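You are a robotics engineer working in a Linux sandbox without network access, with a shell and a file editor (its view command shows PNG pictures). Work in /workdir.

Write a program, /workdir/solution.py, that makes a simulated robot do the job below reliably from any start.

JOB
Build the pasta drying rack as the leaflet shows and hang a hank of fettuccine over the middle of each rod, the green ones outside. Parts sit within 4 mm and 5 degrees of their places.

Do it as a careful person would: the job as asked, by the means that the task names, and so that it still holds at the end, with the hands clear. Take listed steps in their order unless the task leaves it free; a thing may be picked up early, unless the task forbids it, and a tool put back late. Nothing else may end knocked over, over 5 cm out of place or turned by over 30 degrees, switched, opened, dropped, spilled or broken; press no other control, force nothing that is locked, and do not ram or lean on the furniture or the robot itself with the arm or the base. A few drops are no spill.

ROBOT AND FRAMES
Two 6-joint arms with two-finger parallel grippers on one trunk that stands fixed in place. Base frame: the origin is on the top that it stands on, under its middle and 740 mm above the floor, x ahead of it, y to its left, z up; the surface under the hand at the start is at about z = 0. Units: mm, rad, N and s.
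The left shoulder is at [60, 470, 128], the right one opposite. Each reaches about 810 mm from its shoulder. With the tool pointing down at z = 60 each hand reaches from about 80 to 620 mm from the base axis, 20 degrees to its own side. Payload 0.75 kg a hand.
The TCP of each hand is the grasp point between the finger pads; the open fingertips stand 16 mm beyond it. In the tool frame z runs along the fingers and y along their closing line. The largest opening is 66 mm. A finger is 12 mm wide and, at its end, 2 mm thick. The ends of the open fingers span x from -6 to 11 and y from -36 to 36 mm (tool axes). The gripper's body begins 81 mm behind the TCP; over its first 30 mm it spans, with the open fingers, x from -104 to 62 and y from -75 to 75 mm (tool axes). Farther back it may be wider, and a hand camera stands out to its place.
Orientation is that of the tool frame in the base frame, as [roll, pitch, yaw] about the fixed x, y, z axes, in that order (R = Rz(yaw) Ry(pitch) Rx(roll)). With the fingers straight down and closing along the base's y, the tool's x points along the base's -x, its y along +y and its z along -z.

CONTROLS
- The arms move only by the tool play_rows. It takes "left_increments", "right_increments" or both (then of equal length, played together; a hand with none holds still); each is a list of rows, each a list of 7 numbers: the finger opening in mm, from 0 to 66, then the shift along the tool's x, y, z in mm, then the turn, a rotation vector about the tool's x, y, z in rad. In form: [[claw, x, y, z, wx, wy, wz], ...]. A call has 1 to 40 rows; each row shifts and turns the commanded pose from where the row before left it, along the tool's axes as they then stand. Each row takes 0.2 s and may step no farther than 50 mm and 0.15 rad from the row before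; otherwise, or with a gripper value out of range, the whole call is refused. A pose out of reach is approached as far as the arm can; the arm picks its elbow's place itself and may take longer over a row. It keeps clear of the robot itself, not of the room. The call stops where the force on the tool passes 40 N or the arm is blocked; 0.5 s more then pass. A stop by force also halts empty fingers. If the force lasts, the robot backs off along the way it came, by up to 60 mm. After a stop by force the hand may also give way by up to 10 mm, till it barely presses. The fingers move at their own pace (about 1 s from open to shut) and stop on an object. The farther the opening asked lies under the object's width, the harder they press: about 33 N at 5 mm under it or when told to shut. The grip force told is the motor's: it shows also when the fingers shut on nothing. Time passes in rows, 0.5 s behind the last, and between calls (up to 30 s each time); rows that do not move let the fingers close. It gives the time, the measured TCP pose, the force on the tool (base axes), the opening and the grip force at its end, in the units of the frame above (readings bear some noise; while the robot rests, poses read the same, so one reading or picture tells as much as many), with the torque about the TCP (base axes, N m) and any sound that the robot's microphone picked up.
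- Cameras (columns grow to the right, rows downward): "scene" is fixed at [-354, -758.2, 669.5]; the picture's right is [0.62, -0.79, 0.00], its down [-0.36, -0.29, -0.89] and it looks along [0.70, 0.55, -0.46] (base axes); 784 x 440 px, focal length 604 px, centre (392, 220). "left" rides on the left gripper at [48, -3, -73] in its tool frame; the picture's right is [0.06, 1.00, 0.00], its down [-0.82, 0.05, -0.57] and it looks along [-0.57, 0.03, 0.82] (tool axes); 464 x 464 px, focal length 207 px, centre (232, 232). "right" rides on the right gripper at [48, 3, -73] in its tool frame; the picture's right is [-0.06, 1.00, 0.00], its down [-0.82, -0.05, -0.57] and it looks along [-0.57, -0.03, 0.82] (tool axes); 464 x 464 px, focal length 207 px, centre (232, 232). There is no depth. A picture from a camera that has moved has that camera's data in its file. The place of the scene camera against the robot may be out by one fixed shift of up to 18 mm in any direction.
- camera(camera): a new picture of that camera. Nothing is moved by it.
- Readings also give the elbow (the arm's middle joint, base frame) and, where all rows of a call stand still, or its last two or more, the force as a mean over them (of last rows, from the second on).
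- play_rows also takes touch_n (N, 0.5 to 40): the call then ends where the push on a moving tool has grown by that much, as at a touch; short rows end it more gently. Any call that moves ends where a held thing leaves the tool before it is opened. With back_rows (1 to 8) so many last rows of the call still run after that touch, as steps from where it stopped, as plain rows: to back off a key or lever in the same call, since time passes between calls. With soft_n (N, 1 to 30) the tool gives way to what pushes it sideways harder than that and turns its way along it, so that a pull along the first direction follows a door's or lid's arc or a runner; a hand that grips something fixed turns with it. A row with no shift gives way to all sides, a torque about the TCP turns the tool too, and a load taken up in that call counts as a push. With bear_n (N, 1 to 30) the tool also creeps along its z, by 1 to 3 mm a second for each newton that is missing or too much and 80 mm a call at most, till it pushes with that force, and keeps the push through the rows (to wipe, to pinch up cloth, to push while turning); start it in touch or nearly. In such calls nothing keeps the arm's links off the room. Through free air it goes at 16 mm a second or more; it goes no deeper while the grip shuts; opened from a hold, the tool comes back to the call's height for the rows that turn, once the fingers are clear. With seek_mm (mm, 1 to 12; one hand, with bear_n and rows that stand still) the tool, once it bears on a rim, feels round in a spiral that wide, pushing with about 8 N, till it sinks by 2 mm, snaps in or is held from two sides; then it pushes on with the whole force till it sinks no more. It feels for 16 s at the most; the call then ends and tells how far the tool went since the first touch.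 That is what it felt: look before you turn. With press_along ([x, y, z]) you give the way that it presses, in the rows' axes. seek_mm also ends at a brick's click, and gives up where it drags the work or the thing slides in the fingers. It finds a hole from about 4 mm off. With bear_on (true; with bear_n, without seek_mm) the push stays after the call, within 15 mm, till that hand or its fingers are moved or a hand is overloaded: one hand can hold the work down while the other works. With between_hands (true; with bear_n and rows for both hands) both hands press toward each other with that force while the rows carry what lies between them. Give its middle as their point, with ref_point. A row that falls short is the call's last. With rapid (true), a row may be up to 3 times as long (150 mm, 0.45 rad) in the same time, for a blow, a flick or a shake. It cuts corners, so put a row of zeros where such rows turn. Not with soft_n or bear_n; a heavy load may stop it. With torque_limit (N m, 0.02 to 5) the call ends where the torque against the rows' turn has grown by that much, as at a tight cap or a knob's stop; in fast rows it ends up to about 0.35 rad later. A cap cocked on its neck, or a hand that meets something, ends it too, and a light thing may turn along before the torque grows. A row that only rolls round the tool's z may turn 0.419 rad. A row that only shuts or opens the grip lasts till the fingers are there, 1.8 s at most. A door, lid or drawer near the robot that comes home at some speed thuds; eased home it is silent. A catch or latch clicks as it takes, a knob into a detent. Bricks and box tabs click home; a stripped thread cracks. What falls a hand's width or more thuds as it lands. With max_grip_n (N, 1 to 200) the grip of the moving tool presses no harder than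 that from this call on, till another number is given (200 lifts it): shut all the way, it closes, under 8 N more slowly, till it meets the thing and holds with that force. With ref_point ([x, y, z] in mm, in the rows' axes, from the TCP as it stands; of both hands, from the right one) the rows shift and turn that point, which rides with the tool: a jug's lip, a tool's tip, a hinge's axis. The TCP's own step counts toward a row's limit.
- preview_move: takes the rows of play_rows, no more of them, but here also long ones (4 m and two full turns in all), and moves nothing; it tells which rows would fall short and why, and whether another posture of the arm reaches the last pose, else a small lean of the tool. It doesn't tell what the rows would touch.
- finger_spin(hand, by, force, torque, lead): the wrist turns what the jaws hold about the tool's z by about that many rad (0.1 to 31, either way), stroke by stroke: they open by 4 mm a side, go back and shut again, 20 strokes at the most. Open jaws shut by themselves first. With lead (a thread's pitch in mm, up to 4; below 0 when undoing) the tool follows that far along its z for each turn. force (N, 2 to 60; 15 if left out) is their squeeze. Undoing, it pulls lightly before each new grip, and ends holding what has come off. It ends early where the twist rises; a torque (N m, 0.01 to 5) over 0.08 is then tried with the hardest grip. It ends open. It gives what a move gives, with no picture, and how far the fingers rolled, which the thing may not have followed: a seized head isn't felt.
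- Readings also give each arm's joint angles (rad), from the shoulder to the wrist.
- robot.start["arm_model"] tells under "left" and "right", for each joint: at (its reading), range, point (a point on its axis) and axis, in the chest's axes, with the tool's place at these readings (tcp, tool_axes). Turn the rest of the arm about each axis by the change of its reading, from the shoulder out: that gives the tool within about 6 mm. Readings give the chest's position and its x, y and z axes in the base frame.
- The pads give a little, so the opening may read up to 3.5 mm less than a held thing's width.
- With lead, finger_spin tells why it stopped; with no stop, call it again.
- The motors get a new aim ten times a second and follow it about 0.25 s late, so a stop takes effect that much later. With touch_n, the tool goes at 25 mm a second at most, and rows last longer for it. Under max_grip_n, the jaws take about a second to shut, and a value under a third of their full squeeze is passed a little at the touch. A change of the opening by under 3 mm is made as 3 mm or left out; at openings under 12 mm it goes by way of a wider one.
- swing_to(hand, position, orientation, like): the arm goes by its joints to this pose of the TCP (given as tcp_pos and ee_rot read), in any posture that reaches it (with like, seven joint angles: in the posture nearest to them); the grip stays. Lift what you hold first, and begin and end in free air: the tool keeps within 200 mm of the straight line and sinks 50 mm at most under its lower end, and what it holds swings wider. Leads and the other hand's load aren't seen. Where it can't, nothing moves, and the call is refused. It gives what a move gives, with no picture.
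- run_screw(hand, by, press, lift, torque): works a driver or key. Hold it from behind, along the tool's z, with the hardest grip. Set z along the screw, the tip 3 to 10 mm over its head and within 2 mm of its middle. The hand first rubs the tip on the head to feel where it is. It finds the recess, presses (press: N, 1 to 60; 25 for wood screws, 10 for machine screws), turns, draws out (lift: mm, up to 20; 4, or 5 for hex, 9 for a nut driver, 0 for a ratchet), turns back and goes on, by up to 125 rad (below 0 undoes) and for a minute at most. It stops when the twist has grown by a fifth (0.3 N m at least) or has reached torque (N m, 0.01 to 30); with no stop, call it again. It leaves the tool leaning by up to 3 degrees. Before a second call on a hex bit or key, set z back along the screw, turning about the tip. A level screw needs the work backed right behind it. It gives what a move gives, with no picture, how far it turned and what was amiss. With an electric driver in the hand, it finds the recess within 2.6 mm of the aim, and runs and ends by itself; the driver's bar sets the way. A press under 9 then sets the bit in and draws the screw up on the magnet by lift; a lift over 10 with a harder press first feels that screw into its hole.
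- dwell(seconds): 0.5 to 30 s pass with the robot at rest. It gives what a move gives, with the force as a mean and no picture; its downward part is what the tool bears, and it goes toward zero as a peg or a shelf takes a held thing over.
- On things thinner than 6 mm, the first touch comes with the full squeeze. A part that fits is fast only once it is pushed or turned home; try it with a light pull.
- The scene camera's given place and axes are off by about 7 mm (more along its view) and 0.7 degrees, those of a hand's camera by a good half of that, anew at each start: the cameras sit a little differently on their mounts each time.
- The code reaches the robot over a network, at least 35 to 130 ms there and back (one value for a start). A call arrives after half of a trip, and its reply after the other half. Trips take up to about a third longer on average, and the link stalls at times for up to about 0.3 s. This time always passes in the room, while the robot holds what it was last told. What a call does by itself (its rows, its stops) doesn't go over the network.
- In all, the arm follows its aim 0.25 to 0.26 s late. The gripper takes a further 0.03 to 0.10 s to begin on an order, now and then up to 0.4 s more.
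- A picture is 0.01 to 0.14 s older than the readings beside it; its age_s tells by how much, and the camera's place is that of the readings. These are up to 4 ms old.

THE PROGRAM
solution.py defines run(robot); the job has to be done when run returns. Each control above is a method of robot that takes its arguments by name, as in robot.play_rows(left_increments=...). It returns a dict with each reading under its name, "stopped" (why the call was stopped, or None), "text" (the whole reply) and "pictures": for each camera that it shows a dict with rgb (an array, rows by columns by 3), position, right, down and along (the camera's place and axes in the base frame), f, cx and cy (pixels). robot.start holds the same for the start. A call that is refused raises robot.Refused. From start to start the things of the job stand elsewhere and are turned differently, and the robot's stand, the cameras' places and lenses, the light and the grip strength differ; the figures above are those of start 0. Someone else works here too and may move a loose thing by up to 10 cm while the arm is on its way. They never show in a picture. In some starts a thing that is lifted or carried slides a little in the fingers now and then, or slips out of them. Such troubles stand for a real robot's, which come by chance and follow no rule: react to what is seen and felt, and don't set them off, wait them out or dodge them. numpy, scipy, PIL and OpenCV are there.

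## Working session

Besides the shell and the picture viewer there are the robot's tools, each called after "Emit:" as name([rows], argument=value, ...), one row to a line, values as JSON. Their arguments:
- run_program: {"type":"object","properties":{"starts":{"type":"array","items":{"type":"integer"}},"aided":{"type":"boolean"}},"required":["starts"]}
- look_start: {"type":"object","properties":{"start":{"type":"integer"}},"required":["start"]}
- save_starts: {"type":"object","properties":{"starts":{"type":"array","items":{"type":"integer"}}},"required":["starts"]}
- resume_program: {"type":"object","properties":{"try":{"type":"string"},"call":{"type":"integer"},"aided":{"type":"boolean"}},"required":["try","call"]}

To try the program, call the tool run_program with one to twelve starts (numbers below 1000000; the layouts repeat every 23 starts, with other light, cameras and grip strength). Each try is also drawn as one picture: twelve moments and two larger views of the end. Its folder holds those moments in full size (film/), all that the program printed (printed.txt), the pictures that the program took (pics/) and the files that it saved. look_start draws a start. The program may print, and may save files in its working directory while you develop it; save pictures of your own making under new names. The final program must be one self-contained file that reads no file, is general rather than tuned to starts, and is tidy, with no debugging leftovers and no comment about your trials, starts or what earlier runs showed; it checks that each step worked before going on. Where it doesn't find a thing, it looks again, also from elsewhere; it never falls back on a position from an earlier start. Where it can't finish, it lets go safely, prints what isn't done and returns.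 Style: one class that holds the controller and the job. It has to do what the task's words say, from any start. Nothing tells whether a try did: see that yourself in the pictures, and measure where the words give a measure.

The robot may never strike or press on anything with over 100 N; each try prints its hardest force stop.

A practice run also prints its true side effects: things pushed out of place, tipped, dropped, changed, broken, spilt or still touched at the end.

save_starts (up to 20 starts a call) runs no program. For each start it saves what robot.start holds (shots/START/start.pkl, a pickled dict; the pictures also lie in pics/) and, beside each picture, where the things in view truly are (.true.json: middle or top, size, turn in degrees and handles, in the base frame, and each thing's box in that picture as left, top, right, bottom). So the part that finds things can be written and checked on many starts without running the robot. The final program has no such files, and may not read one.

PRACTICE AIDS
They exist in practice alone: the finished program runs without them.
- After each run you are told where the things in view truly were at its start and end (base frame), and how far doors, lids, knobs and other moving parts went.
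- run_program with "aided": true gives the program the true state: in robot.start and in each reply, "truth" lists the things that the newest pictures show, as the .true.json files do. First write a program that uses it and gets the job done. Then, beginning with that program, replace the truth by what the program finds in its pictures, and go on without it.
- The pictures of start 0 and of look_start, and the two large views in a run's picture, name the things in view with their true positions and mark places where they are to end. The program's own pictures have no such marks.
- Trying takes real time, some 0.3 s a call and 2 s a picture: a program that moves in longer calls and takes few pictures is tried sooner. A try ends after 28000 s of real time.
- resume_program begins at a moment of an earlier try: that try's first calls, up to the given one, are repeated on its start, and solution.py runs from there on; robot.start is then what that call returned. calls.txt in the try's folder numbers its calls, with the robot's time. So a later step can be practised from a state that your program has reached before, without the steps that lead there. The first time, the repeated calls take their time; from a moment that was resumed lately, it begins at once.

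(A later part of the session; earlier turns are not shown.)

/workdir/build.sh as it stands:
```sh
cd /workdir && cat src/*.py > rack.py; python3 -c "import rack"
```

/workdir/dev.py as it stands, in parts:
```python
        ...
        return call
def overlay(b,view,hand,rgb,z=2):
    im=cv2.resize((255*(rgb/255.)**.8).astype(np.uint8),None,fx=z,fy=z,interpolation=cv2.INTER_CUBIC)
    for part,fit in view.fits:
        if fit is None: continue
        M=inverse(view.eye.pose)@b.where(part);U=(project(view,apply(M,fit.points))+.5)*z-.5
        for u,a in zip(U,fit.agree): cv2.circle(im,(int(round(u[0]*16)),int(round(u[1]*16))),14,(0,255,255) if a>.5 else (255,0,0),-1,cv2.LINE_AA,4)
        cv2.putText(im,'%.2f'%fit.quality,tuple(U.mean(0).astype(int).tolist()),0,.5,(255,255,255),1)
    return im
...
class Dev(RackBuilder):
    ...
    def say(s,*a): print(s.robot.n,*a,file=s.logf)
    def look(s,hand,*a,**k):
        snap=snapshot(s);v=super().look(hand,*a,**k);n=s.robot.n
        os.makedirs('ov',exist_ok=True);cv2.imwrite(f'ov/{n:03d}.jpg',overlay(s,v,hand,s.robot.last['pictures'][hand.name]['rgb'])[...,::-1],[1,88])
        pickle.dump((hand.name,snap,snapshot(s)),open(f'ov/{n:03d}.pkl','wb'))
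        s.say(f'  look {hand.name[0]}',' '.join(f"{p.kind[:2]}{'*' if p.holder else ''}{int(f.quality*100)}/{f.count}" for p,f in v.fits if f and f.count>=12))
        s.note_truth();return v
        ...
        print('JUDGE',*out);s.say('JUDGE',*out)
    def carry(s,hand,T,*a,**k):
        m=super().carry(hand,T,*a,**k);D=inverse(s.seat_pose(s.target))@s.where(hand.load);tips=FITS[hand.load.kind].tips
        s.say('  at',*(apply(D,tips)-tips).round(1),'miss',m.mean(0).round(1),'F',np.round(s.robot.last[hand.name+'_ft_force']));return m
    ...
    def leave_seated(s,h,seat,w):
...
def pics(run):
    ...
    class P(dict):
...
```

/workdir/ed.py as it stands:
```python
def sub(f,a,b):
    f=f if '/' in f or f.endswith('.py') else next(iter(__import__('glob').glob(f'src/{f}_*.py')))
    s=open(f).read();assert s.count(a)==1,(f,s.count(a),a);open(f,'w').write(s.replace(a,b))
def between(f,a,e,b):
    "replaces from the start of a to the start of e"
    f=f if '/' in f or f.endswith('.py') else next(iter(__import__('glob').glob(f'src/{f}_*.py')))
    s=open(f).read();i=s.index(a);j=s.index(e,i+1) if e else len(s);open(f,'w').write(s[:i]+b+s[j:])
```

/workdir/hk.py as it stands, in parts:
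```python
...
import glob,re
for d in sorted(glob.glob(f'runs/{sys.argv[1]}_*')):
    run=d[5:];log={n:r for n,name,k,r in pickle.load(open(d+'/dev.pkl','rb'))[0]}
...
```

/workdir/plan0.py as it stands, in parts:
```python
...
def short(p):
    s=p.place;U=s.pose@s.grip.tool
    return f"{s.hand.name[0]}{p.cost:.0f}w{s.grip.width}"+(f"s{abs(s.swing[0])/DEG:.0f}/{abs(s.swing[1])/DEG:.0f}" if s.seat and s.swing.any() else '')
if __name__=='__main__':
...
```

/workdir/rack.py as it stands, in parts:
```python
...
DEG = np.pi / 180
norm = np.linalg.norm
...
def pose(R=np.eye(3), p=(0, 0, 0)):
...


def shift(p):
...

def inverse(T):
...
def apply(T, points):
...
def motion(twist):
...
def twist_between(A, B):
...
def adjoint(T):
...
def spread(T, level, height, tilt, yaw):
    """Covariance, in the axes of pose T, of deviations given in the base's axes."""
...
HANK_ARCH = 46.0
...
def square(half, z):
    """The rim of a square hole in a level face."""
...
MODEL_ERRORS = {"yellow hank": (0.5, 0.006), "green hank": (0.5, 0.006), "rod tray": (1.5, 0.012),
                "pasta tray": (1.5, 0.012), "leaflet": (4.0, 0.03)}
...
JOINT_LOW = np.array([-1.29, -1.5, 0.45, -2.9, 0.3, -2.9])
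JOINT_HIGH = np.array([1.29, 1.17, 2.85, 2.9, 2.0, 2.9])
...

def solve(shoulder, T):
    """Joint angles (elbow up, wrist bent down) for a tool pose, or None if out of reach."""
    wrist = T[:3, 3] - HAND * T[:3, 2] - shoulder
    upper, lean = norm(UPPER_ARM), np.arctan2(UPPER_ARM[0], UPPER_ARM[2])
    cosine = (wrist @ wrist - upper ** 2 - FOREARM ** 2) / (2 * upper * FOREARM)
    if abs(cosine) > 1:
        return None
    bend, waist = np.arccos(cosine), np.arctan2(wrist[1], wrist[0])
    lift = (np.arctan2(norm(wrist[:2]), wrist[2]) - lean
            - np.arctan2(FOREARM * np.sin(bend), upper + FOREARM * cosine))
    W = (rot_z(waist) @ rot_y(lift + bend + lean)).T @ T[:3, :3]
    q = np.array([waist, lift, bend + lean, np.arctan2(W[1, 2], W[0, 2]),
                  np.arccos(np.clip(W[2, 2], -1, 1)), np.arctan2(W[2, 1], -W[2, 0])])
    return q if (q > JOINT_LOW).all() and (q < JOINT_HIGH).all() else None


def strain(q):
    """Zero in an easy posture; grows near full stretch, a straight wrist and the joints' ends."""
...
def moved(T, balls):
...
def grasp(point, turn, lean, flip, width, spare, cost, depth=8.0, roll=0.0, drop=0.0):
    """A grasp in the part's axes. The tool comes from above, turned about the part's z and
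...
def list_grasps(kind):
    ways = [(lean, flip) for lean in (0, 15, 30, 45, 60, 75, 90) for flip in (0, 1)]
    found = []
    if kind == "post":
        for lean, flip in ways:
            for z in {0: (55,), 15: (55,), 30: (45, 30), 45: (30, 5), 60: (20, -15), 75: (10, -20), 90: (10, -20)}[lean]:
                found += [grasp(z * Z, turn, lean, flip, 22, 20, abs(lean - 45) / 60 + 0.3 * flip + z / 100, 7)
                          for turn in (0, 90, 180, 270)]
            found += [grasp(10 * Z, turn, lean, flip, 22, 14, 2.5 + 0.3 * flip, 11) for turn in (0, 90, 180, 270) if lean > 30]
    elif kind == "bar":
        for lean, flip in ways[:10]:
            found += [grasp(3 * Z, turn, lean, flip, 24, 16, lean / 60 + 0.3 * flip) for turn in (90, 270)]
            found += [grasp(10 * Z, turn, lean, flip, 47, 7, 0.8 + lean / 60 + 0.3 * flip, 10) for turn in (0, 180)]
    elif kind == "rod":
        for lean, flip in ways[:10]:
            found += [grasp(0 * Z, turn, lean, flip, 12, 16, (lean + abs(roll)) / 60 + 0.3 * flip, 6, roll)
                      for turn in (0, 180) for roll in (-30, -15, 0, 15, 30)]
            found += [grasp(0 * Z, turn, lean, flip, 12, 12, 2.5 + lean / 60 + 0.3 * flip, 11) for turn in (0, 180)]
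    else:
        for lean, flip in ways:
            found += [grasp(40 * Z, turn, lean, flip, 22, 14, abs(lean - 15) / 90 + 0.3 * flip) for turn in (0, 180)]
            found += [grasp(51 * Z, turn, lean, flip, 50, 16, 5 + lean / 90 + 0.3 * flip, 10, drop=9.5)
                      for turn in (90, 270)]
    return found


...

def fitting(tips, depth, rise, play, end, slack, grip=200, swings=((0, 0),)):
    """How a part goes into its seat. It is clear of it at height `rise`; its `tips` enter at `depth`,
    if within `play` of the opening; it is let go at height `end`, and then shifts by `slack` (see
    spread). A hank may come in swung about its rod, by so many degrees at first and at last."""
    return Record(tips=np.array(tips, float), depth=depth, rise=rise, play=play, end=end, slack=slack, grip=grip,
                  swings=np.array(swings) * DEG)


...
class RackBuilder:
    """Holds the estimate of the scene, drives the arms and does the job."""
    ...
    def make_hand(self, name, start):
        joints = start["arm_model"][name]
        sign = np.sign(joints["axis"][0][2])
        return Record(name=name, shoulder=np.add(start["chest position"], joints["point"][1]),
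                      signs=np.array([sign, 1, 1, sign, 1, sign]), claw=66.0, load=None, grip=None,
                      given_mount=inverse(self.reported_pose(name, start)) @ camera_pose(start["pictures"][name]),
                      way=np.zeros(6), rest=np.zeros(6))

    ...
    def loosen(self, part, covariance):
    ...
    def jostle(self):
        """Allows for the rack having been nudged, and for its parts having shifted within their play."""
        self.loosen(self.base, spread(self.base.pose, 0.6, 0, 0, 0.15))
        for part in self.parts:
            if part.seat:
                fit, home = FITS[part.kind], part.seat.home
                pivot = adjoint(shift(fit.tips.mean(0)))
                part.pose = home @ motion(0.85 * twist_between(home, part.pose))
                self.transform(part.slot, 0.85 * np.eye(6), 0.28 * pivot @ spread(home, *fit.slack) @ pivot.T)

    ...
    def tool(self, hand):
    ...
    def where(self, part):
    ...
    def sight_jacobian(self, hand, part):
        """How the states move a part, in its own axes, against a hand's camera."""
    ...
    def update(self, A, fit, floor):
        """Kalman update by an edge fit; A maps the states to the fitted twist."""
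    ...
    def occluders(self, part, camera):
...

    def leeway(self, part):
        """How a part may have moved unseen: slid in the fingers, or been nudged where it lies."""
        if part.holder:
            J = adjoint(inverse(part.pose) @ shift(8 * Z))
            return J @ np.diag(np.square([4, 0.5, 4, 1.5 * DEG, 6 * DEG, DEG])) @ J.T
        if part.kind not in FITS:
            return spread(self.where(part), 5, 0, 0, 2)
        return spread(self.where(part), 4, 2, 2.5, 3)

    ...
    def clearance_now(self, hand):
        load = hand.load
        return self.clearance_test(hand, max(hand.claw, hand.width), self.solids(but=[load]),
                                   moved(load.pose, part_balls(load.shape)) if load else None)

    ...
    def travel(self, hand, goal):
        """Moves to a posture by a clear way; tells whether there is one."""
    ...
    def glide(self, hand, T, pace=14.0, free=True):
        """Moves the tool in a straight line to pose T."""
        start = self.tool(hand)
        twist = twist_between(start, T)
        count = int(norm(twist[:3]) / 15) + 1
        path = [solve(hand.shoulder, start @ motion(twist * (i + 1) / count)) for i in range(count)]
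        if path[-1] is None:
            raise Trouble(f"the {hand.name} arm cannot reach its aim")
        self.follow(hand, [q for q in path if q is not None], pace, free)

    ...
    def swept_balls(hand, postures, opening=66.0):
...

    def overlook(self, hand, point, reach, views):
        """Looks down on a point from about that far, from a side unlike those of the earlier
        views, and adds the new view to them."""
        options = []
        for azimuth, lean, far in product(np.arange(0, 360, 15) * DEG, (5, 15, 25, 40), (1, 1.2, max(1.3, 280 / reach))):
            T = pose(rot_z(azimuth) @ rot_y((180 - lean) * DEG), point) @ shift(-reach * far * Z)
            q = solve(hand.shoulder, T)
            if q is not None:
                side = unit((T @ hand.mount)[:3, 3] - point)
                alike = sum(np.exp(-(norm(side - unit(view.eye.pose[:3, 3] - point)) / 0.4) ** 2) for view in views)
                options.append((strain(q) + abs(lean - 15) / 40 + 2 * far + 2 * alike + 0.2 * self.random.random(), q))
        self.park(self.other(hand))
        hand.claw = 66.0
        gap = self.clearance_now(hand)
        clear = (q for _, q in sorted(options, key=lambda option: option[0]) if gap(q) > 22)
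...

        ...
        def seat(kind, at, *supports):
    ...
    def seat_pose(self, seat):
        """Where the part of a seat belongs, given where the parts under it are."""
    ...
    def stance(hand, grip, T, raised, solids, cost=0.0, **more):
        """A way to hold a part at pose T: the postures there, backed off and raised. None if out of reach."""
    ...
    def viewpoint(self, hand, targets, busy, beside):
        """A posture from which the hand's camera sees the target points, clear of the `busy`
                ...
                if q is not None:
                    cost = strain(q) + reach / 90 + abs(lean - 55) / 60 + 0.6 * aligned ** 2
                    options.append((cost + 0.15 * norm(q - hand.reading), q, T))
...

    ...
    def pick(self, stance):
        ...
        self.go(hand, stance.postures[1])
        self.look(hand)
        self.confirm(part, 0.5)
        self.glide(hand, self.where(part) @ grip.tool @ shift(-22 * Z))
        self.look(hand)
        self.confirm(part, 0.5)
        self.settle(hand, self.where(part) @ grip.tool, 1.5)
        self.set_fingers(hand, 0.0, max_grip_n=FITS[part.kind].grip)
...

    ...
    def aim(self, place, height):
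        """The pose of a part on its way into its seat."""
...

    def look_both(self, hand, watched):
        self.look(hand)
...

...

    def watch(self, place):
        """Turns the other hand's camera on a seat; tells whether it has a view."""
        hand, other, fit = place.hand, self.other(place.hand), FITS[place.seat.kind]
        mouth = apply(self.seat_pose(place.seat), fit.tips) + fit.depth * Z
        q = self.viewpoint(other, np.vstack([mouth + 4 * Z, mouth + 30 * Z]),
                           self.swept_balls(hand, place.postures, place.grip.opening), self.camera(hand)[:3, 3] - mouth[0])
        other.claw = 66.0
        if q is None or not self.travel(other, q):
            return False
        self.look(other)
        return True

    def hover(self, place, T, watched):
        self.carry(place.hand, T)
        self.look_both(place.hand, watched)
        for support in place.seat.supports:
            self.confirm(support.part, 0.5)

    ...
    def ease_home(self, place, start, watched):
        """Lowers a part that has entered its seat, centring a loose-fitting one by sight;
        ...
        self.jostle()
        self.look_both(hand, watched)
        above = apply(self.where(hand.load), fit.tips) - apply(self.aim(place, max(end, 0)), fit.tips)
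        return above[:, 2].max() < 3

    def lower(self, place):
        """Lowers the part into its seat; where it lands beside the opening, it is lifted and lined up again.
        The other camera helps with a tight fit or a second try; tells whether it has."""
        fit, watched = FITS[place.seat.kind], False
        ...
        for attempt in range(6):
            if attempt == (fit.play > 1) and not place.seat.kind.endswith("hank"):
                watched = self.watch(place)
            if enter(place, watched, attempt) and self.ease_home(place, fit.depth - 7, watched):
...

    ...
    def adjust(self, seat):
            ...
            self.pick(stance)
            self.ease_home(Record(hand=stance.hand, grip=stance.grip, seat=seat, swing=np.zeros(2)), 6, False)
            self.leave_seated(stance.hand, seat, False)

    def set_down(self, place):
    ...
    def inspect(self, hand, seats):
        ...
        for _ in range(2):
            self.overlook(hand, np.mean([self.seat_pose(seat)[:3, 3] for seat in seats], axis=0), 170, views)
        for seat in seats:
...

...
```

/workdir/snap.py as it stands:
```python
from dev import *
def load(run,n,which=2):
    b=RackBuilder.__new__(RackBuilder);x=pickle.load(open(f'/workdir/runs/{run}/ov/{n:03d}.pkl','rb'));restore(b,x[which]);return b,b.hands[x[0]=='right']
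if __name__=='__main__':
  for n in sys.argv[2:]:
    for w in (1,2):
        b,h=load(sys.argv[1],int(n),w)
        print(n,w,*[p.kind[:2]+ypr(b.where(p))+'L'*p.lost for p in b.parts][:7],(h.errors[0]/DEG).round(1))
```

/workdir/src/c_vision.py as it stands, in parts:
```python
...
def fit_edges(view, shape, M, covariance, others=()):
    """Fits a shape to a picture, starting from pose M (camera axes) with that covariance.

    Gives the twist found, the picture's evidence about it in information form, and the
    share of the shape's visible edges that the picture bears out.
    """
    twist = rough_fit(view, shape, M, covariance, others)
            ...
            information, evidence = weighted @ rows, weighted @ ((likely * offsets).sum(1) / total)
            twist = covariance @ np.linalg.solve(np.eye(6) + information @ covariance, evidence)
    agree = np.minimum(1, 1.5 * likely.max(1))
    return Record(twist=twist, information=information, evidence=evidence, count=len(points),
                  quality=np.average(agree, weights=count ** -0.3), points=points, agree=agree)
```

View /workdir/v/a.jpg

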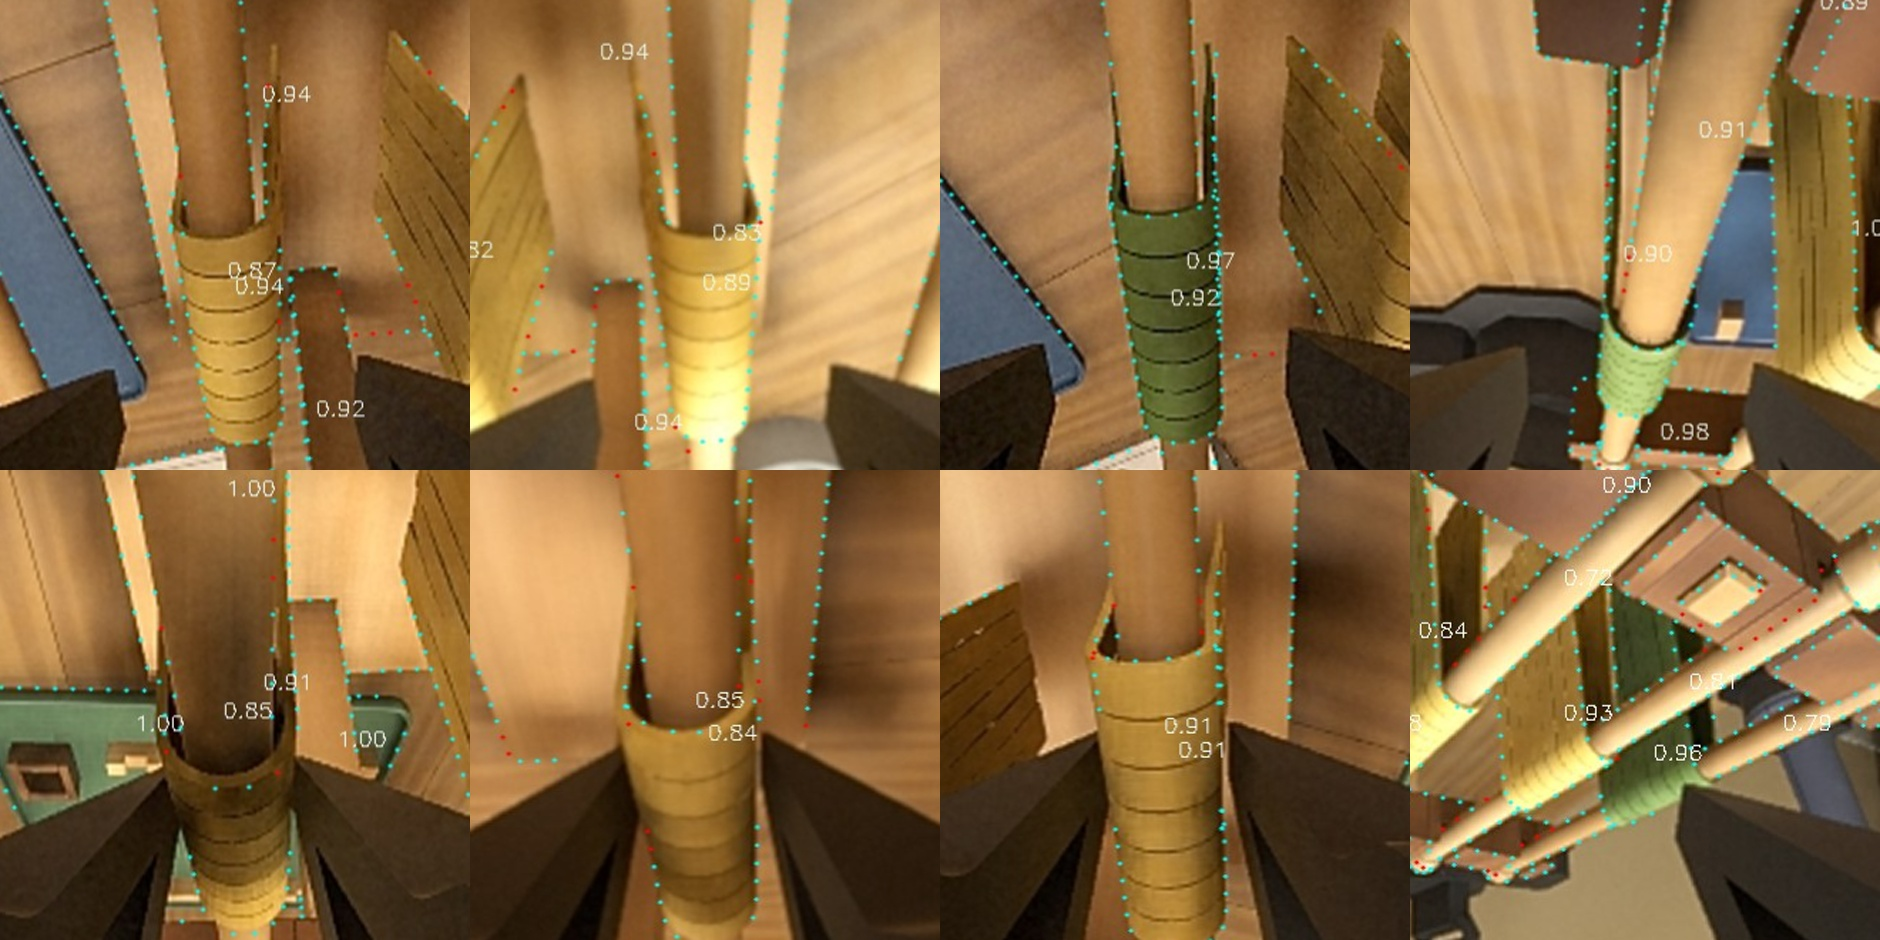

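```bash
cd /workdir && cat > sl.py <<'E'
from snap import *
import glob
for d in sorted(glob.glob(f'runs/{sys.argv[1]}_*')):
    run=d[5:];out=[]
    for f in sorted(glob.glob(d+'/ov/*.pkl')):
        x=pickle.load(open(f,'rb'))
        for h0,h1 in zip(x[1]['hands'],x[2]['hands']):
            if h0.load and h1.load:
                J=shift(-8*Z);t=twist_between(np.eye(4),J@h1.load.pose@inverse(h0.load.pose)@inverse(J))
                if norm(t[:3])>3 or norm(t[3:])>3*DEG: out.append(f"{f[-7:-4]}{h0.load.kind[:2]}{np.round(t*[1,1,1,57,57,57]).astype(int).tolist()}".replace(' ',''))
    print(run,*out)
E
python3 sl.py '02[456]'
```

```text
024_start23 113po[-3,0,-1,0,0,-1] 298ye[0,1,-1,-2,-3,-3] 300ye[-4,-1,20,3,2,3] 302ye[4,0,-2,0,1,1]
024_start24 083po[2,0,2,0,-1,0] 343gr[3,0,2,-1,0,0]
024_start25 446ye[-3,-1,2,-1,-2,-2] 486gr[-1,0,1,0,-4,1]
024_start26 387ye[0,0,4,-2,-3,0] 389ye[-1,0,3,2,-2,1]
024_start27 213ro[4,0,1,0,-2,0] 298ye[-1,0,3,0,0,0] 414gr[1,0,4,-1,2,0]
024_start28
025_start29 089po[-3,0,2,-1,0,-1] 177ro[-6,0,-4,1,-2,0] 179ro[3,0,2,0,0,0] 188ro[-6,0,-3,1,-1,-1] 218ro[4,0,1,-1,-3,-1] 230ro[4,0,1,1,0,0] 251ro[0,1,0,0,4,0] 276ro[2,1,2,2,0,0] 278ro[-1,0,0,3,0,0] 285ro[1,0,-1,-4,0,0]
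025_start30 041po[-3,0,-3,-1,0,0] 337gr[2,0,4,0,1,0]
025_start32 224ro[-3,0,-1,0,0,0] 245ro[-1,0,-4,0,0,0]
025_start33 300ye[-2,0,2,1,-4,1] 330ye[-2,0,2,1,-5,1]
025_start34 088po[12,0,13,1,0,1]
025_start35 061po[12,4,-8,-6,1,-10] 063po[-10,-5,7,3,-1,6]
026_start31
026_start36 052po[13,0,10,-1,-3,0] 055po[6,0,-4,0,0,0] 269ro[4,0,-2,2,0,0] 346ye[0,0,3,0,-5,0]
026_start37 354ye[0,0,5,-1,-2,1]
026_start38 330gr[3,0,4,-1,2,-1] 348gr[0,1,4,-1,2,-2] 354gr[5,0,1,-1,-9,1] 404gr[-9,0,13,2,-5,-2] 439gr[-5,0,4,1,0,0] 443gr[-4,0,4,1,0,-1]
026_start39 059po[-1,0,0,0,3,1] 076po[3,0,-1,-1,-1,-1] 242ro[-4,0,5,0,0,0] 257ro[5,0,-4,1,0,0]
026_start40
026_start58 267ye[1,1,0,1,-2,-2] 297ye[-2,0,1,0,-6,-1] 322gr[0,1,0,1,-2,-1]
```

```bash
cd /workdir && awk '$1>=66 && $1<=98' runs/025_start34/log.txt | cut -c1-120 | grep -v "truth dr\|truth no"; echo; awk '$1>=49 && $1<=70' runs/026_start36/log.txt | cut -c1-120; echo; awk '$1>=294 && $1<=312' runs/024_start23/log.txt | cut -c1-120
```

```text
66   look l ba99/53 pa98/40 ba92/82 ba92/34 po*94/122 ye78/17
67   look r ba90/180 ro94/24 ro64/28 ro73/26 po*84/125 po90/12
68   at [-2.1 -1.9 26.9] miss [ 0.3  0.6 -0. ] F [ 12. -15.  -0.]
69   at [-3.2 -1.1 19.1] miss [-0.9  1.2  2.1] F [-2.  3.  4.]
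70   at [-1.2  0.5 13.2] miss [-4.5 -2.8 -3.5] F [ 14. -16.  -1.]
71   at [ 0.2  0.8 19. ] miss [-2.8 -2.2  5.8] F [-10.  11.   1.]
72   at [-0.9  1.1 13.3] miss [-2.   0.   2.3] F [-4.  5.  0.]
73   at [-0.6  0.6  3.8] miss [-0.6  0.6  2.3] F [ 1. -2.  3.]
74   at [-0.8  0.6  0.6] miss [-0.8  0.6  3.1] F [ 3. -2.  4.]
75   look l ba95/59 pa97/43 ba94/76 ba86/38 po*97/119
76   look r ba86/169 ro92/24 ro69/12 ro59/28 ro67/26 po*97/108 po89/12
79   look l ba100/66 le93/19 pa98/34 ba90/72 ba91/42 po98/109
80   look r ba92/169 ro86/24 ro58/12 ro62/28 ro60/26 po94/123 po84/12
80 END [ 0.  -0.9 -0.3  0.2  0.  -0.2] (361,-67,100 y153 t0)
80 PICK post l w22 l45 c0.0+0.0 at [419. 170. 102.] t 172.2 cpu 32
82   look l ba99/108 ro100/20 ro91/12 ro93/16 ro100/20 ro92/20 po94/44 po89/104
84   look l ba98/105 ro100/20 ro91/18 ro97/20 ro93/20 po96/45 po95/135
88   look l ba98/114 ro100/19 ro92/15 ro96/18 ro100/17 ba93/16 po*94/126
88 held 21.1 [  0.3  -0.2 -16.1  -0.3   0.5  -1.2]
88 INSERT l w22 l45 c0.0+0.0 at [190.  17. 100.] swing [0. 0.]
90   look l ba100/40 pa97/38 ba95/90 ba93/74 po*99/125 gr86/16 gr85/27 ye92/17
92   look r ba92/55 ro91/35 ro67/26 ro73/31 ro70/40 ro76/38 po*83/142
93   at [ 2.  -2.2 32.5] miss [-0.4  0.2  0.6] F [-5.  8. -2.]
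94   look l ba100/34 pa96/22 ba100/36 ba83/36 po*96/124
95   look r ba89/56 ro89/35 ro71/24 ro69/31 ro69/38 ro74/38 po*91/155
96   at [ 1.7 -2.8 26.7] miss [-0.8 -0.3 -0.3] F [ 2. -2.  3.]
97   at [ 1.5 -1.4 20.1] miss [-0.7  0.8  3.2] F [-0.  1.  6.]
98   at [-0.9  2.5 15.8] miss [ 2.6 -1.  -0.5] F [-5. 10. -0.]

52   look l ba98/63 ro100/15 ro52/18 ro84/23 ro93/23 ro89/26 po*93/113
52 held 21.1 [  0.5   0.2 -14.7   0.7  -2.6   0.1]
52 INSERT l w22 l57 c0.1+0.0 at [461. -56. 101.] swing [0. 0.]
55   look l ba100/18 le100/76 po*99/112
57   look r ba89/192 le100/15 ro100/18 pa95/23 ba90/68 ba100/13 po*90/34
58   at [ 3.   2.5 32.2] miss [0.5 0.1 0.1] F [-3. 10.  1.]
59   look l le93/63 po*99/112
60   look r ba87/163 le100/15 pa100/23 ba89/70 ba100/13 po*89/34
61   at [ 1.6  3.4 25.2] miss [-1.   0.7 -1.8] F [ 0. -1.  2.]
62   at [ 3.8  1.4 25.9] miss [ 1.4 -1.1 -0.1] F [-4. 10.  0.]
63   at [ 1.8  3.2 20.7] miss [-1.1  0.3 -4.2] F [  6. -15.  -4.]
64   at [ 1.2  1.8 18.5] miss [-1.1 -0.5  1.7] F [-4. 10.  2.]
65   at [-1.4 -0.4 20.2] miss [2.5 3.4 3.7] F [-3. 11. -1.]
66   at [-0.8 -1.2 19. ] miss [2.2 1.8 5.9] F [ 4. -9. -3.]
67   at [ 0.6 -0.2 17.5] miss [1.7 0.8 6.5] F [  5. -11.  -1.]
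68   at [ 3.4  2.8 35.5] miss [1.2 0.6 3.4] F [-3. 11. -0.]
69   look l le84/61 po*99/112
70   look r ba89/178 le100/15 pa95/23 ba90/73 ba100/12 po*88/34

294   look r ba98/45 pa99/16 ro94/13 ro59/15 ro75/41 ba85/21 po87/35 po79/17 gr77/72 gr91/69 ye80/73 ye68/16
298   look r ro88/28 ba62/15 po84/26 gr84/79 gr92/84 ye*73/64 ye96/22
298      truth egg fettuccine hank [288.0, -435.0, 91.0] -95.0 5
298 held 20.5 [-0.4 -1.5  2.2 -0.3  2.7  3.7]
298 INSERT r w22 l26 c1.2+0.4 at [ 348. -101.  143.]
300   look r ba78/12 pa95/39 ro72/30 ro84/33 ro96/32 ba76/67 po93/19 gr87/30 ye*74/60 ye70/31
300      truth egg fettuccine hank [349.0, -101.0, 253.0] 158.0 8
301   at [ -0.6   1.2 117.9] [-0.1  0.2  0.1]
302   look r ba90/20 pa100/36 ro79/40 ro75/42 ro95/44 ba81/65 po92/18 gr83/17 ye*88/68 ye70/34
303   at [ -0.9   0.2 113. ] [0.  0.2 0.1]
304   at [ -0.5   0.3 113.2] [0.1 0.1 0. ]
305   at [  1.3   0.1 101. ] [-0.2 -0.2 -0. ]
306   at [ 0.3  0.7 84.6] [-0.1  0.1  0.1]
307   at [ 0.5  0.6 63.2] [-0.1  0.1  0. ]
308   at [-0.1 -0.2 40.9] [-0.2  0.1 -0.1]
309   at [-0.8 -0.  18.8] [-0.2  0.3 -0.2]
310   at [ 0.3  1.1 -1.9] [-0.   0.1  0.1]
311   look r ba83/34 le100/38 pa100/35 ro100/15 ro76/36 ro100/20 ba84/26 po76/15 ye*83/34 ye65/19
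```

```bash
cd /workdir && python3 -c "
import pickle
s=pickle.load(open('shots/0/start.pkl','rb'))
for h in ('left','right'): print(s['arm_model'][h]['range'])
"; grep -h "INSPECT" runs/026*/log.txt | cut -c1-200 | tail -22; cat replay.py
```

```text
[[-3.05433, 3.05433], [-1.81514, 1.22173], [0.0, 0.0], [0.03491, 3.10669], [-3.05433, 3.05433], [-1.8326, 2.19911], [-3.05433, 3.05433]]
[[-3.05433, 3.05433], [-1.81514, 1.22173], [0.0, 0.0], [0.03491, 3.10669], [-3.05433, 3.05433], [-1.8326, 2.19911], [-3.05433, 3.05433]]
315 INSPECT [ 1.7 -0.4 -0.6 -0.3 -0.5  1.2]
373 INSPECT [-0.6  0.2  0.3  0.9 -0.  -0.5]
377 INSPECT [ 1.4 -0.2 -0.   0.  -0.1  0.3] [-0.1 -0.3 -0.4 -0.1 -0.3  0.6] [ 0.2 -0.4  0.7 -0.3 -0.1  0.9] [-0.4  0.1  0.3  1.  -0.  -0.5]
336 INSPECT [1.3 0.6 1.  0.5 0.1 0.1]
385 INSPECT [ 1.1  0.1  0.4  0.9 -0.6 -1. ]
452 INSPECT [ 1.4 -1.   0.5  0.1 -0.1 -1.1] [ 0.7 -0.9  0.6  0.6  0.4 -0.7] [1.  0.2 0.6 0.5 0.2 0.3] [ 0.7 -1.6  0.4 -0.2  0.3 -0.2]
289 INSPECT redo
394 INSPECT [ 0.7 -0.1  1.1 -0.4 -0.4  0. ]
425 INSPECT [ 1.2 -0.1  0.  -0.5  0.1  0.4]
458 INSPECT [ 0.5  0.  -0.1 -0.  -0.1 -0.6] [-1.1  0.   0.   0.1  0.1 -0.4] [ 0.6 -0.  -0.6 -0.3 -0.  -0.4] [ 0.8 -0.8  0.8 -0.5 -0.2  0.3]
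310 INSPECT [-0.7  0.2  0.   0.3  0.2 -0.1]
357 INSPECT [-0.2  0.8 -2.3  1.1 -0.4 -1. ]
446 INSPECT [ 0.6  0.1  0.3 -0.3 -0.2  0.2]
451 INSPECT [ 0.1 -0.1 -0.6 -0.2 -0.3  0.3] [ 0.3  0.2 -0.6 -0.  -0.2 -0.4] [-1.8  0.5 -0.7  0.6  0.   0.2] [-5.   0.2 -0.7  0.  -0.3 -0.7]
325 INSPECT [ 1.6 -0.8 -0.2 -0.6 -0.   0.3]
428 INSPECT [-0.7 -0.2  0.6 -0.1  0.1 -0.3] [ 2.9 -1.6  1.1 -0.3 -1.1  0.4] [-1.8  0.2 -1.2  0.4 -0.4 -0.8] [-0.5 -0.5  0.1  0.7 -0.   0.3]
432 INSPECT [-0.8 -0.5  0.4 -0.   0.  -0.1] [ 2.  -1.6  0.8 -0.5 -1.   0. ] [-1.8 -0.4 -0.9 -0.2 -0.1 -0.3] [-0.4 -0.2 -0.6  0.6 -0.2  0. ]
405 INSPECT [ 0.1 -0.1  0.3 -0.1  0.5  0.1] [ 0.9  0.6 -2.5 -0.7 -0.8  2.2] [-0.1  0.9  0.4  0.  -0.3 -0.2] [ 2.1  0.2 -1.3 -0.3 -0.2  2.4]
410 INSPECT [-0.6  0.2 -0.8 -0.   0.1  0.6] [ 1.6  0.2 -0.9 -0.4 -0.3  1.2] [-1.2  0.9  0.2  0.1 -0.7  0.3] [ 2.3  0.4 -0.9  0.3  0.1  0.9]
375 INSPECT [ 1.1 -0.2 -0.3 -0.  -0.3 -0.4] [-1.5  0.1 -0.1  0.5  0.  -0.9] [ 0.7  0.1 -0.6  0.2  0.2  0.1] [-0.9 -0.2 -0.   0.1 -0.  -0.1]
from dev import *
class Replay:
    "plays the looks of a logged run back"
    class Refused(Exception): pass
    def __init__(s,run):
        s.P,s.log,s.snaps=pics(run);n=int(run.split('start')[1])
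        p=f'/workdir/runs/{run}/start.pkl'
        s.start=pickle.load(open(p if os.path.exists(p) else f'/workdir/shots/{n}/start.pkl','rb'))
        s.truth={}
        for l in s.log:
            for t in l[3].get('truth',[]): s.truth[t['name'],tuple(t['centre'])]=t
        s.truth=list(s.truth.values())
    def looks(s,b):
        for n,name,k,r in s.log:
            if name=='camera': s.n=n;yield b.hands[k['camera']=='right']
            else: b.read(r)
    def camera(s,camera): return {'pictures':{camera:s.P[s.n]}}
def true_pose(t): return pose(rot_z(t['yaw']*DEG)@rot_x(t['tilt']*DEG*(-1 if np.sin(t['yaw']*DEG)<0 else 1)),t['centre'])
```

```bash
cd /workdir && cat > e1.py <<'E'
from ed import *
sub('b','''def solve(shoulder, T):
    """Joint angles (elbow up, wrist bent down) for a tool pose, or None if out of reach."""''','''def solve(shoulder, T, overrun=0.0):
    """Joint angles (elbow up, wrist bent down) for a tool pose, or None if out of reach.
    A joint that would pass its end by less than `overrun` stays at that end."""''')
sub('b','''    return q if (q > JOINT_LOW).all() and (q < JOINT_HIGH).all() else None
''','''    within = np.clip(q, JOINT_LOW, JOINT_HIGH)
    return within if np.abs(q - within).max() <= overrun else None
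''')
sub('d','start @ motion(twist * (i + 1) / count)) for i','start @ motion(twist * (i + 1) / count), 0.04) for i')
sub('b','''            found += [grasp(40 * Z, turn, lean, flip, 22, 14, abs(lean - 15) / 90 + 0.3 * flip) for turn in (0, 180)]
''','''            found += [grasp(z * Z, turn, lean, flip, 22, 14, abs(lean - 15) / 90 + 0.3 * flip + (z - 30) / 15)
                      for turn in (0, 180) for z in (30, 40)]
''')
between('b','def fitting','def over','''def fitting(tips, pivot, depth, rise, play, end, slack, grip=200, swings=((0, 0),)):
    """How a part goes into its seat. It is clear of it at height `rise`; its `tips` enter at `depth`, if
    within `play` of the opening; it is let go at height `end`, and may then shift and turn about its `pivot`
    by `slack` (mm and degrees). A hank may come in swung about its rod, by so many degrees at first and at last."""
    return Record(tips=np.array(tips, float), pivot=pivot * Z, depth=depth, rise=rise, play=play, end=end,
                  slack=np.diag(np.square(np.multiply(slack, [1, 1, 1, DEG, DEG, DEG]))), grip=grip, swings=np.array(swings) * DEG)


HANK_SWINGS = [(0, 0)] + [(s * first, s * last) for s in (1, -1) for first, last in ((18, 0), (35, 0), (35, 10))]
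HANK_FIT = fitting([-55 * Z], HANK_ARCH, 108, 120, 3.0, 1.5, (2.2, 2.0, 1.0, 1.5, 0.6, 1.5), 5, HANK_SWINGS)
FITS = {"post": fitting([-97 * Z], -97, 20, 48, 0.5, -2.5, (0.3, 0.3, 0.3, 1.0, 0.8, 1)),
        "bar": fitting([-13 * Z], -13, 28, 52, 0.8, -2.5, (2.0, 2.6, 0.6, 1.5, 1.2, 1.8)),
        "rod": fitting([95 * X, -95 * X], 0, 12, 36, 1.6, 0, (2.0, 2.4, 1.5, 1, 1, 1)),
        "yellow hank": HANK_FIT, "green hank": HANK_FIT}


''')
sub('d','''                pivot = adjoint(shift(fit.tips.mean(0)))
''','''                pivot = adjoint(shift(fit.pivot))
''')
sub('d','pivot @ spread(home, *fit.slack) @ pivot.T','pivot @ fit.slack @ pivot.T')
between('d','    def leeway','    def look(','''    def leeway(self, part, far=False):
        """How a part may have moved unseen: slid down or turned in the fingers, slid along its rod,
        or been nudged where it lies."""
        if part.holder:
            J, down = adjoint(inverse(part.pose) @ shift(8 * Z)), np.r_[self.tool(part.holder)[2, :3] * [1, 0, 1], 0 * Z]
            slide = np.diag(np.square([2.5, 0.5, 2.5, 1.5 * DEG, (15 if far else 5) * DEG, DEG]))
            return J @ (slide + np.outer(down, down) * (13 if far else 4) ** 2) @ J.T
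        if part.seat and part.kind.endswith("hank"):
            return np.diag(np.square([9, 2, 1, 2 * DEG, DEG, DEG]))
        if part.kind not in FITS:
            return spread(self.where(part), 5, 0, 0, 2)
        return spread(self.where(part), 4, 2, 2.5, 3)

    def measure(self, view, hand, part):
        """Fits one part to a view and, if the fit is good, updates the estimate by it. A part
        that is held or fits poorly is fitted again as if it had moved."""
        camera, A = self.camera(hand), self.sight_jacobian(hand, part)
        M, doubt, others = inverse(camera) @ self.where(part), A @ self.covariance @ A.T, self.occluders(part, camera)
        vague = np.trace(doubt[:3, :3]) > 14 ** 2
        fit = None if vague and part.kind in FITS else fit_edges(view, part.shape, M, doubt, others)
        if fit is None or fit.count < (30 if vague else 12):
            return
        leeways = ([self.leeway(part), self.leeway(part, far=True)] if part.holder
                   else [self.leeway(part)] if fit.quality < 0.75 and fit.count >= 30 else [])
        for leeway in leeways:
            again = fit.quality < 0.9 and fit_edges(view, part.shape, M, doubt + leeway, others)
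            if again and again.quality - 0.006 * again.surprise > max(fit.quality + (0.07 if part.holder else 0.14), 0.62):
                self.loosen(part, leeway)
                fit = again
        view.fits.append((part, fit))
        part.quality = np.average([fit.quality, 0.75], weights=[fit.count, 15])
        part.doubts = 0 if fit.quality > 0.7 else part.doubts + (fit.quality < 0.5 and fit.count >= 25)
        if fit.quality >= 0.55:
            sight = apply(M, fit.points).mean(0) @ M[:3, :3]
            level, turn = MODEL_ERRORS.get(part.kind, (0.1, 0.001))
            floor = np.diag(np.repeat([level, turn], 3) ** 2)
            floor[:3, :3] += np.outer(sight, sight) * (0.05 if part.holder is hand else 0.25 / part.shape.girth) ** 2
            self.update(A, fit, floor)

''')
sub('src/c_vision.py','''    Gives the twist found, the picture's evidence about it in information form, and the
    share of the shape's visible edges that the picture bears out.
''','''    Gives the picture's evidence about the pose in information form, how surprising the fitted pose
    is (its squared Mahalanobis distance), and the share of the visible edges that the picture bears out.
''')
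sub('src/c_vision.py','''            twist = covariance @ np.linalg.solve(np.eye(6) + information @ covariance, evidence)
''','''            pull = np.linalg.solve(np.eye(6) + information @ covariance, evidence)
            twist = covariance @ pull
''')
sub('src/c_vision.py','Record(twist=twist, information=information, evidence=evidence, count','Record(information=information, evidence=evidence, surprise=twist @ pull, count')
# focus
sub('d','''            load = hand.load
            tip = shift(apply(load.pose, FITS[load.kind].tips.mean(0)) if load else 0 * Z)
''','''            tip = shift(apply(hand.load.pose, hand.focus) if hand.load else 0 * Z)
''')
sub('d','claw=66.0, load=None, grip=None,','claw=66.0, load=None, grip=None, focus=0 * Z,')
between('g','    def carry','    def look_both','''    def carry(self, hand, T, pace=14.0, free=True, points=None):
        """Glides with the load to pose T; gives how far its tips, or other points that matter more,
        are then from there, in the axes of T."""
        points = FITS[hand.load.kind].tips if points is None else points
        hand.focus = points.mean(0)
        self.glide(hand, T @ inverse(hand.load.pose), pace, free)
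        return apply(inverse(T) @ self.where(hand.load), points) - points

''')
between('g','    def watch','    def hover','''    def watch(self, place):
        """Turns the other hand's camera on a seat, for a hank across its rod; tells whether it has a view."""
        hand, other, fit, T = place.hand, self.other(place.hand), FITS[place.seat.kind], self.seat_pose(place.seat)
        if place.seat.kind.endswith("hank"):
            beside = T[:3, 0] * (1 if T[:3, 0] @ self.tool(hand)[:3, 2] > 0 else -1)
            targets = apply(T, np.array([60 * Z])) + 50 * beside
        else:
            mouth = apply(T, fit.tips) + fit.depth * Z
            targets, beside = np.vstack([mouth + 4 * Z, mouth + 30 * Z]), self.camera(hand)[:3, 3] - mouth[0]
        q = self.viewpoint(other, targets, self.swept_balls(hand, place.postures, place.grip.opening), beside)
        other.claw = 66.0
        if q is None or not self.travel(other, q):
            return False
        self.look(other)
        return True

''')
sub('g','''            self.look(hand)
            for height in (3.5, 3, 2.5, 2):
                if abs(self.carry(hand, self.aim(place, end + height))[0, 0]) < 0.6:
                    break
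        self.carry(hand, self.aim(place, end), 8, free=False)
''','''            self.look_both(hand, watched)
            for height in (3.5, 3, 2.5, 2):
                if abs(self.carry(hand, self.aim(place, end + height), points=fit.pivot[None])[0, 0]) < 0.6:
                    break
        self.carry(hand, self.aim(place, end), 8, free=False)
''')
sub('g','''            if attempt == (fit.play > 1) and not place.seat.kind.endswith("hank"):
''','''            if attempt == (place.seat.kind == "rod"):
''')
sub('g','The other camera helps with a tight fit or a second try; tells whether it has.','The other camera helps, with a rod only at the second try; tells whether it has.')
sub('g','''            self.ease_home(Record(hand=stance.hand, grip=stance.grip, seat=seat, swing=np.zeros(2)), 6, False)
            self.leave_seated(stance.hand, seat, False)
''','''            stance.seat, stance.swing = seat, np.zeros(2)
            watched = self.watch(stance)
            self.ease_home(stance, 6, watched)
            self.leave_seated(stance.hand, seat, watched)
''')
sub('f','0.6 * aligned ** 2','1.2 * aligned ** 2')
sub('e','''    def overlook(self, hand, point, reach, views):
        """Looks down on a point from about that far, from a side unlike those of the earlier
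        views, and adds the new view to them."""''','''    def overlook(self, hand, point, reach, views, beside=0 * Z):
        """Looks down on a point from about that far, from a side unlike those of the earlier
        views and at right angles to the direction `beside`, and adds the new view to them."""''')
sub('e','''                options.append((strain(q) + abs(lean - 15) / 40 + 2 * far + 2 * alike + 0.2 * self.random.random(), q))
''','''                cost = strain(q) + abs(lean - 15) / 40 + 2 * far + 2 * alike - 2 * norm(np.cross(side, beside)[2])
                options.append((cost + 0.2 * self.random.random(), q))
''')
sub('g','''for seat in seats], axis=0), 170, views)''','''for seat in seats], axis=0), 170, views, self.base.pose[:3, 0])''')
E
python3 e1.py && sh build.sh && grep -n "\.twist\b" src/*.py dev.py; python3 plan0.py 8 1 13 15 17 4
```

```text
8 r0w22 | l0w22 | r1w47 | r1w47 | l1w12 | r3w12 | r4w12 | l1w12 | r1w22 | r1w22s18/0 | r2w22s18/0 | r2w22s18/0 11s
1 l0w22 | l1w22 | r3w24 | r3w47 | l1w12 | l0w12 | l0w12 | l3w12 | r4w22s35/10 | r2w22s18/0 | r10w50s18/0 | r2w22s18/0 14s
13 l0w22 | l0w22 | r2w24 | r3w24 | l1w12 | l0w12 | l1w12 | l1w12 | r2w22s18/0 | via r15w50 | r4w22s35/10 | r10w50s18/0 | r2w22s18/0 14s
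15 l0w22 | l0w22 | r1w47 | r1w47 | l1w12 | l1w12 | l2w12 | l2w12 | r1w22 | r1w22 | r4w22 | r2w22s18/0 11s
17 l0w22 | l0w22 | r2w24 | via r2w47 | l1w47 | l1w12 | l1w12 | l2w12 | l3w12 | r1w22s18/0 | r2w22s18/0 | r10w50s18/0 | r2w22s18/0 13s
4 l0w22 | l0w22 | r1w47 | r1w47 | l1w12 | l1w12 | l1w12 | l1w12 | r1w22 | via r12w50 | r1w22 | r2w22 | r7w22s35/10 12s
```

```bash
cd /workdir && sed -i 's|return f"{s.hand.name\[0\]}{p.cost:.0f}w{s.grip.width}"|return f"{s.hand.name[0]}{p.cost:.0f}w{s.grip.width}z{(s.grip.tool@shift(s.grip.depth*Z))[2,3]:.0f}"|' plan0.py && python3 plan0.py 8 15 14 & cd /workdir && cat > rf.py <<'E'
from snap import *
import glob
class R:
    def camera(s,camera): return {'pictures':{camera:s.P[s.n]}}
for d in sorted(glob.glob(f'runs/{sys.argv[1]}')):
    run=d[5:];r=R();r.P,log,_=pics(run);out=[]
    for f in sorted(glob.glob(d+'/ov/*.pkl')):
        n=r.n=int(f[-7:-4])
        if n<34: continue
        b,h=load(run,n,1);b.robot=r;before=[b.where(p) for p in b.parts];L=[]
        def loosen(p,c):
            if c[0,0]>.1: L.append(p)
            RackBuilder.loosen(b,p,c)
        b.loosen=loosen;v=b.look(h)
        for p in L:
            k=[i for i,q in enumerate(b.parts) if q is p][0];t=twist_between(before[k],b.where(p))
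            out.append(f"{n}{p.kind[:2]}{'*' if p.holder else 's' if p.seat else ''}{p.quality:.2f}{np.round(t*[1,1,1,57,57,57]).astype(int).tolist()}".replace(' ',''))
    print(run,*out,flush=True)
E
python3 rf.py '026_start3[68]'; wait
```

```text
8 r0w22z5 | l0w22z5 | r1w47z10 | r1w47z10 | l1w12z0 | r3w12z0 | r4w12z0 | l1w12z0 | r1w22z30 | r1w22z30s18/0 | r2w22z40s18/0 | r2w22z40s18/0 11s
15 l0w22z5 | l0w22z-15 | r1w47z10 | r1w47z10 | l1w12z0 | l1w12z0 | l2w12z0 | l2w12z0 | r1w22z30 | r1w22z40 | r4w22z40 | r2w22z40s18/0 11s
026_start36 52po*0.91[-1,-1,-18,0,-3,0] 152gr0.89[0,-1,0,1,0,1] 158ro0.74[1,2,1,0,-3,0] 190ro*0.89[2,1,1,0,0,1] 264ro*0.90[-1,0,0,0,-2,0] 267ro*0.89[-1,0,1,0,-2,0] 272ros0.89[0,-1,-1,0,0,0] 346ye*0.96[0,6,-1,5,0,0] 398gr*0.88[0,3,-3,0,-1,0]
14 l1w22z5 | l1w22z30 | r1w47z10 | r1w47z10 | l1w12z0 | l1w12z0 | l2w12z0 | l2w12z0 | r1w22z30 | r1w22z40 | r2w22z40s18/0 | r2w22z40 10s
026_start38 56po*0.95[-1,1,0,1,-2,0] 125ba*0.88[-1,0,-2,0,-1,0] 229ro*0.85[-3,0,0,0,1,0] 330gr*0.84[0,-1,-4,0,2,1] 350yes0.91[5,-2,0,-2,-1,1] 404gr*0.83[2,-1,-1,-3,-3,-1] 426grs0.90[-15,0,0,1,0,-3] 437gr*0.87[8,-1,-15,1,-13,0]
```

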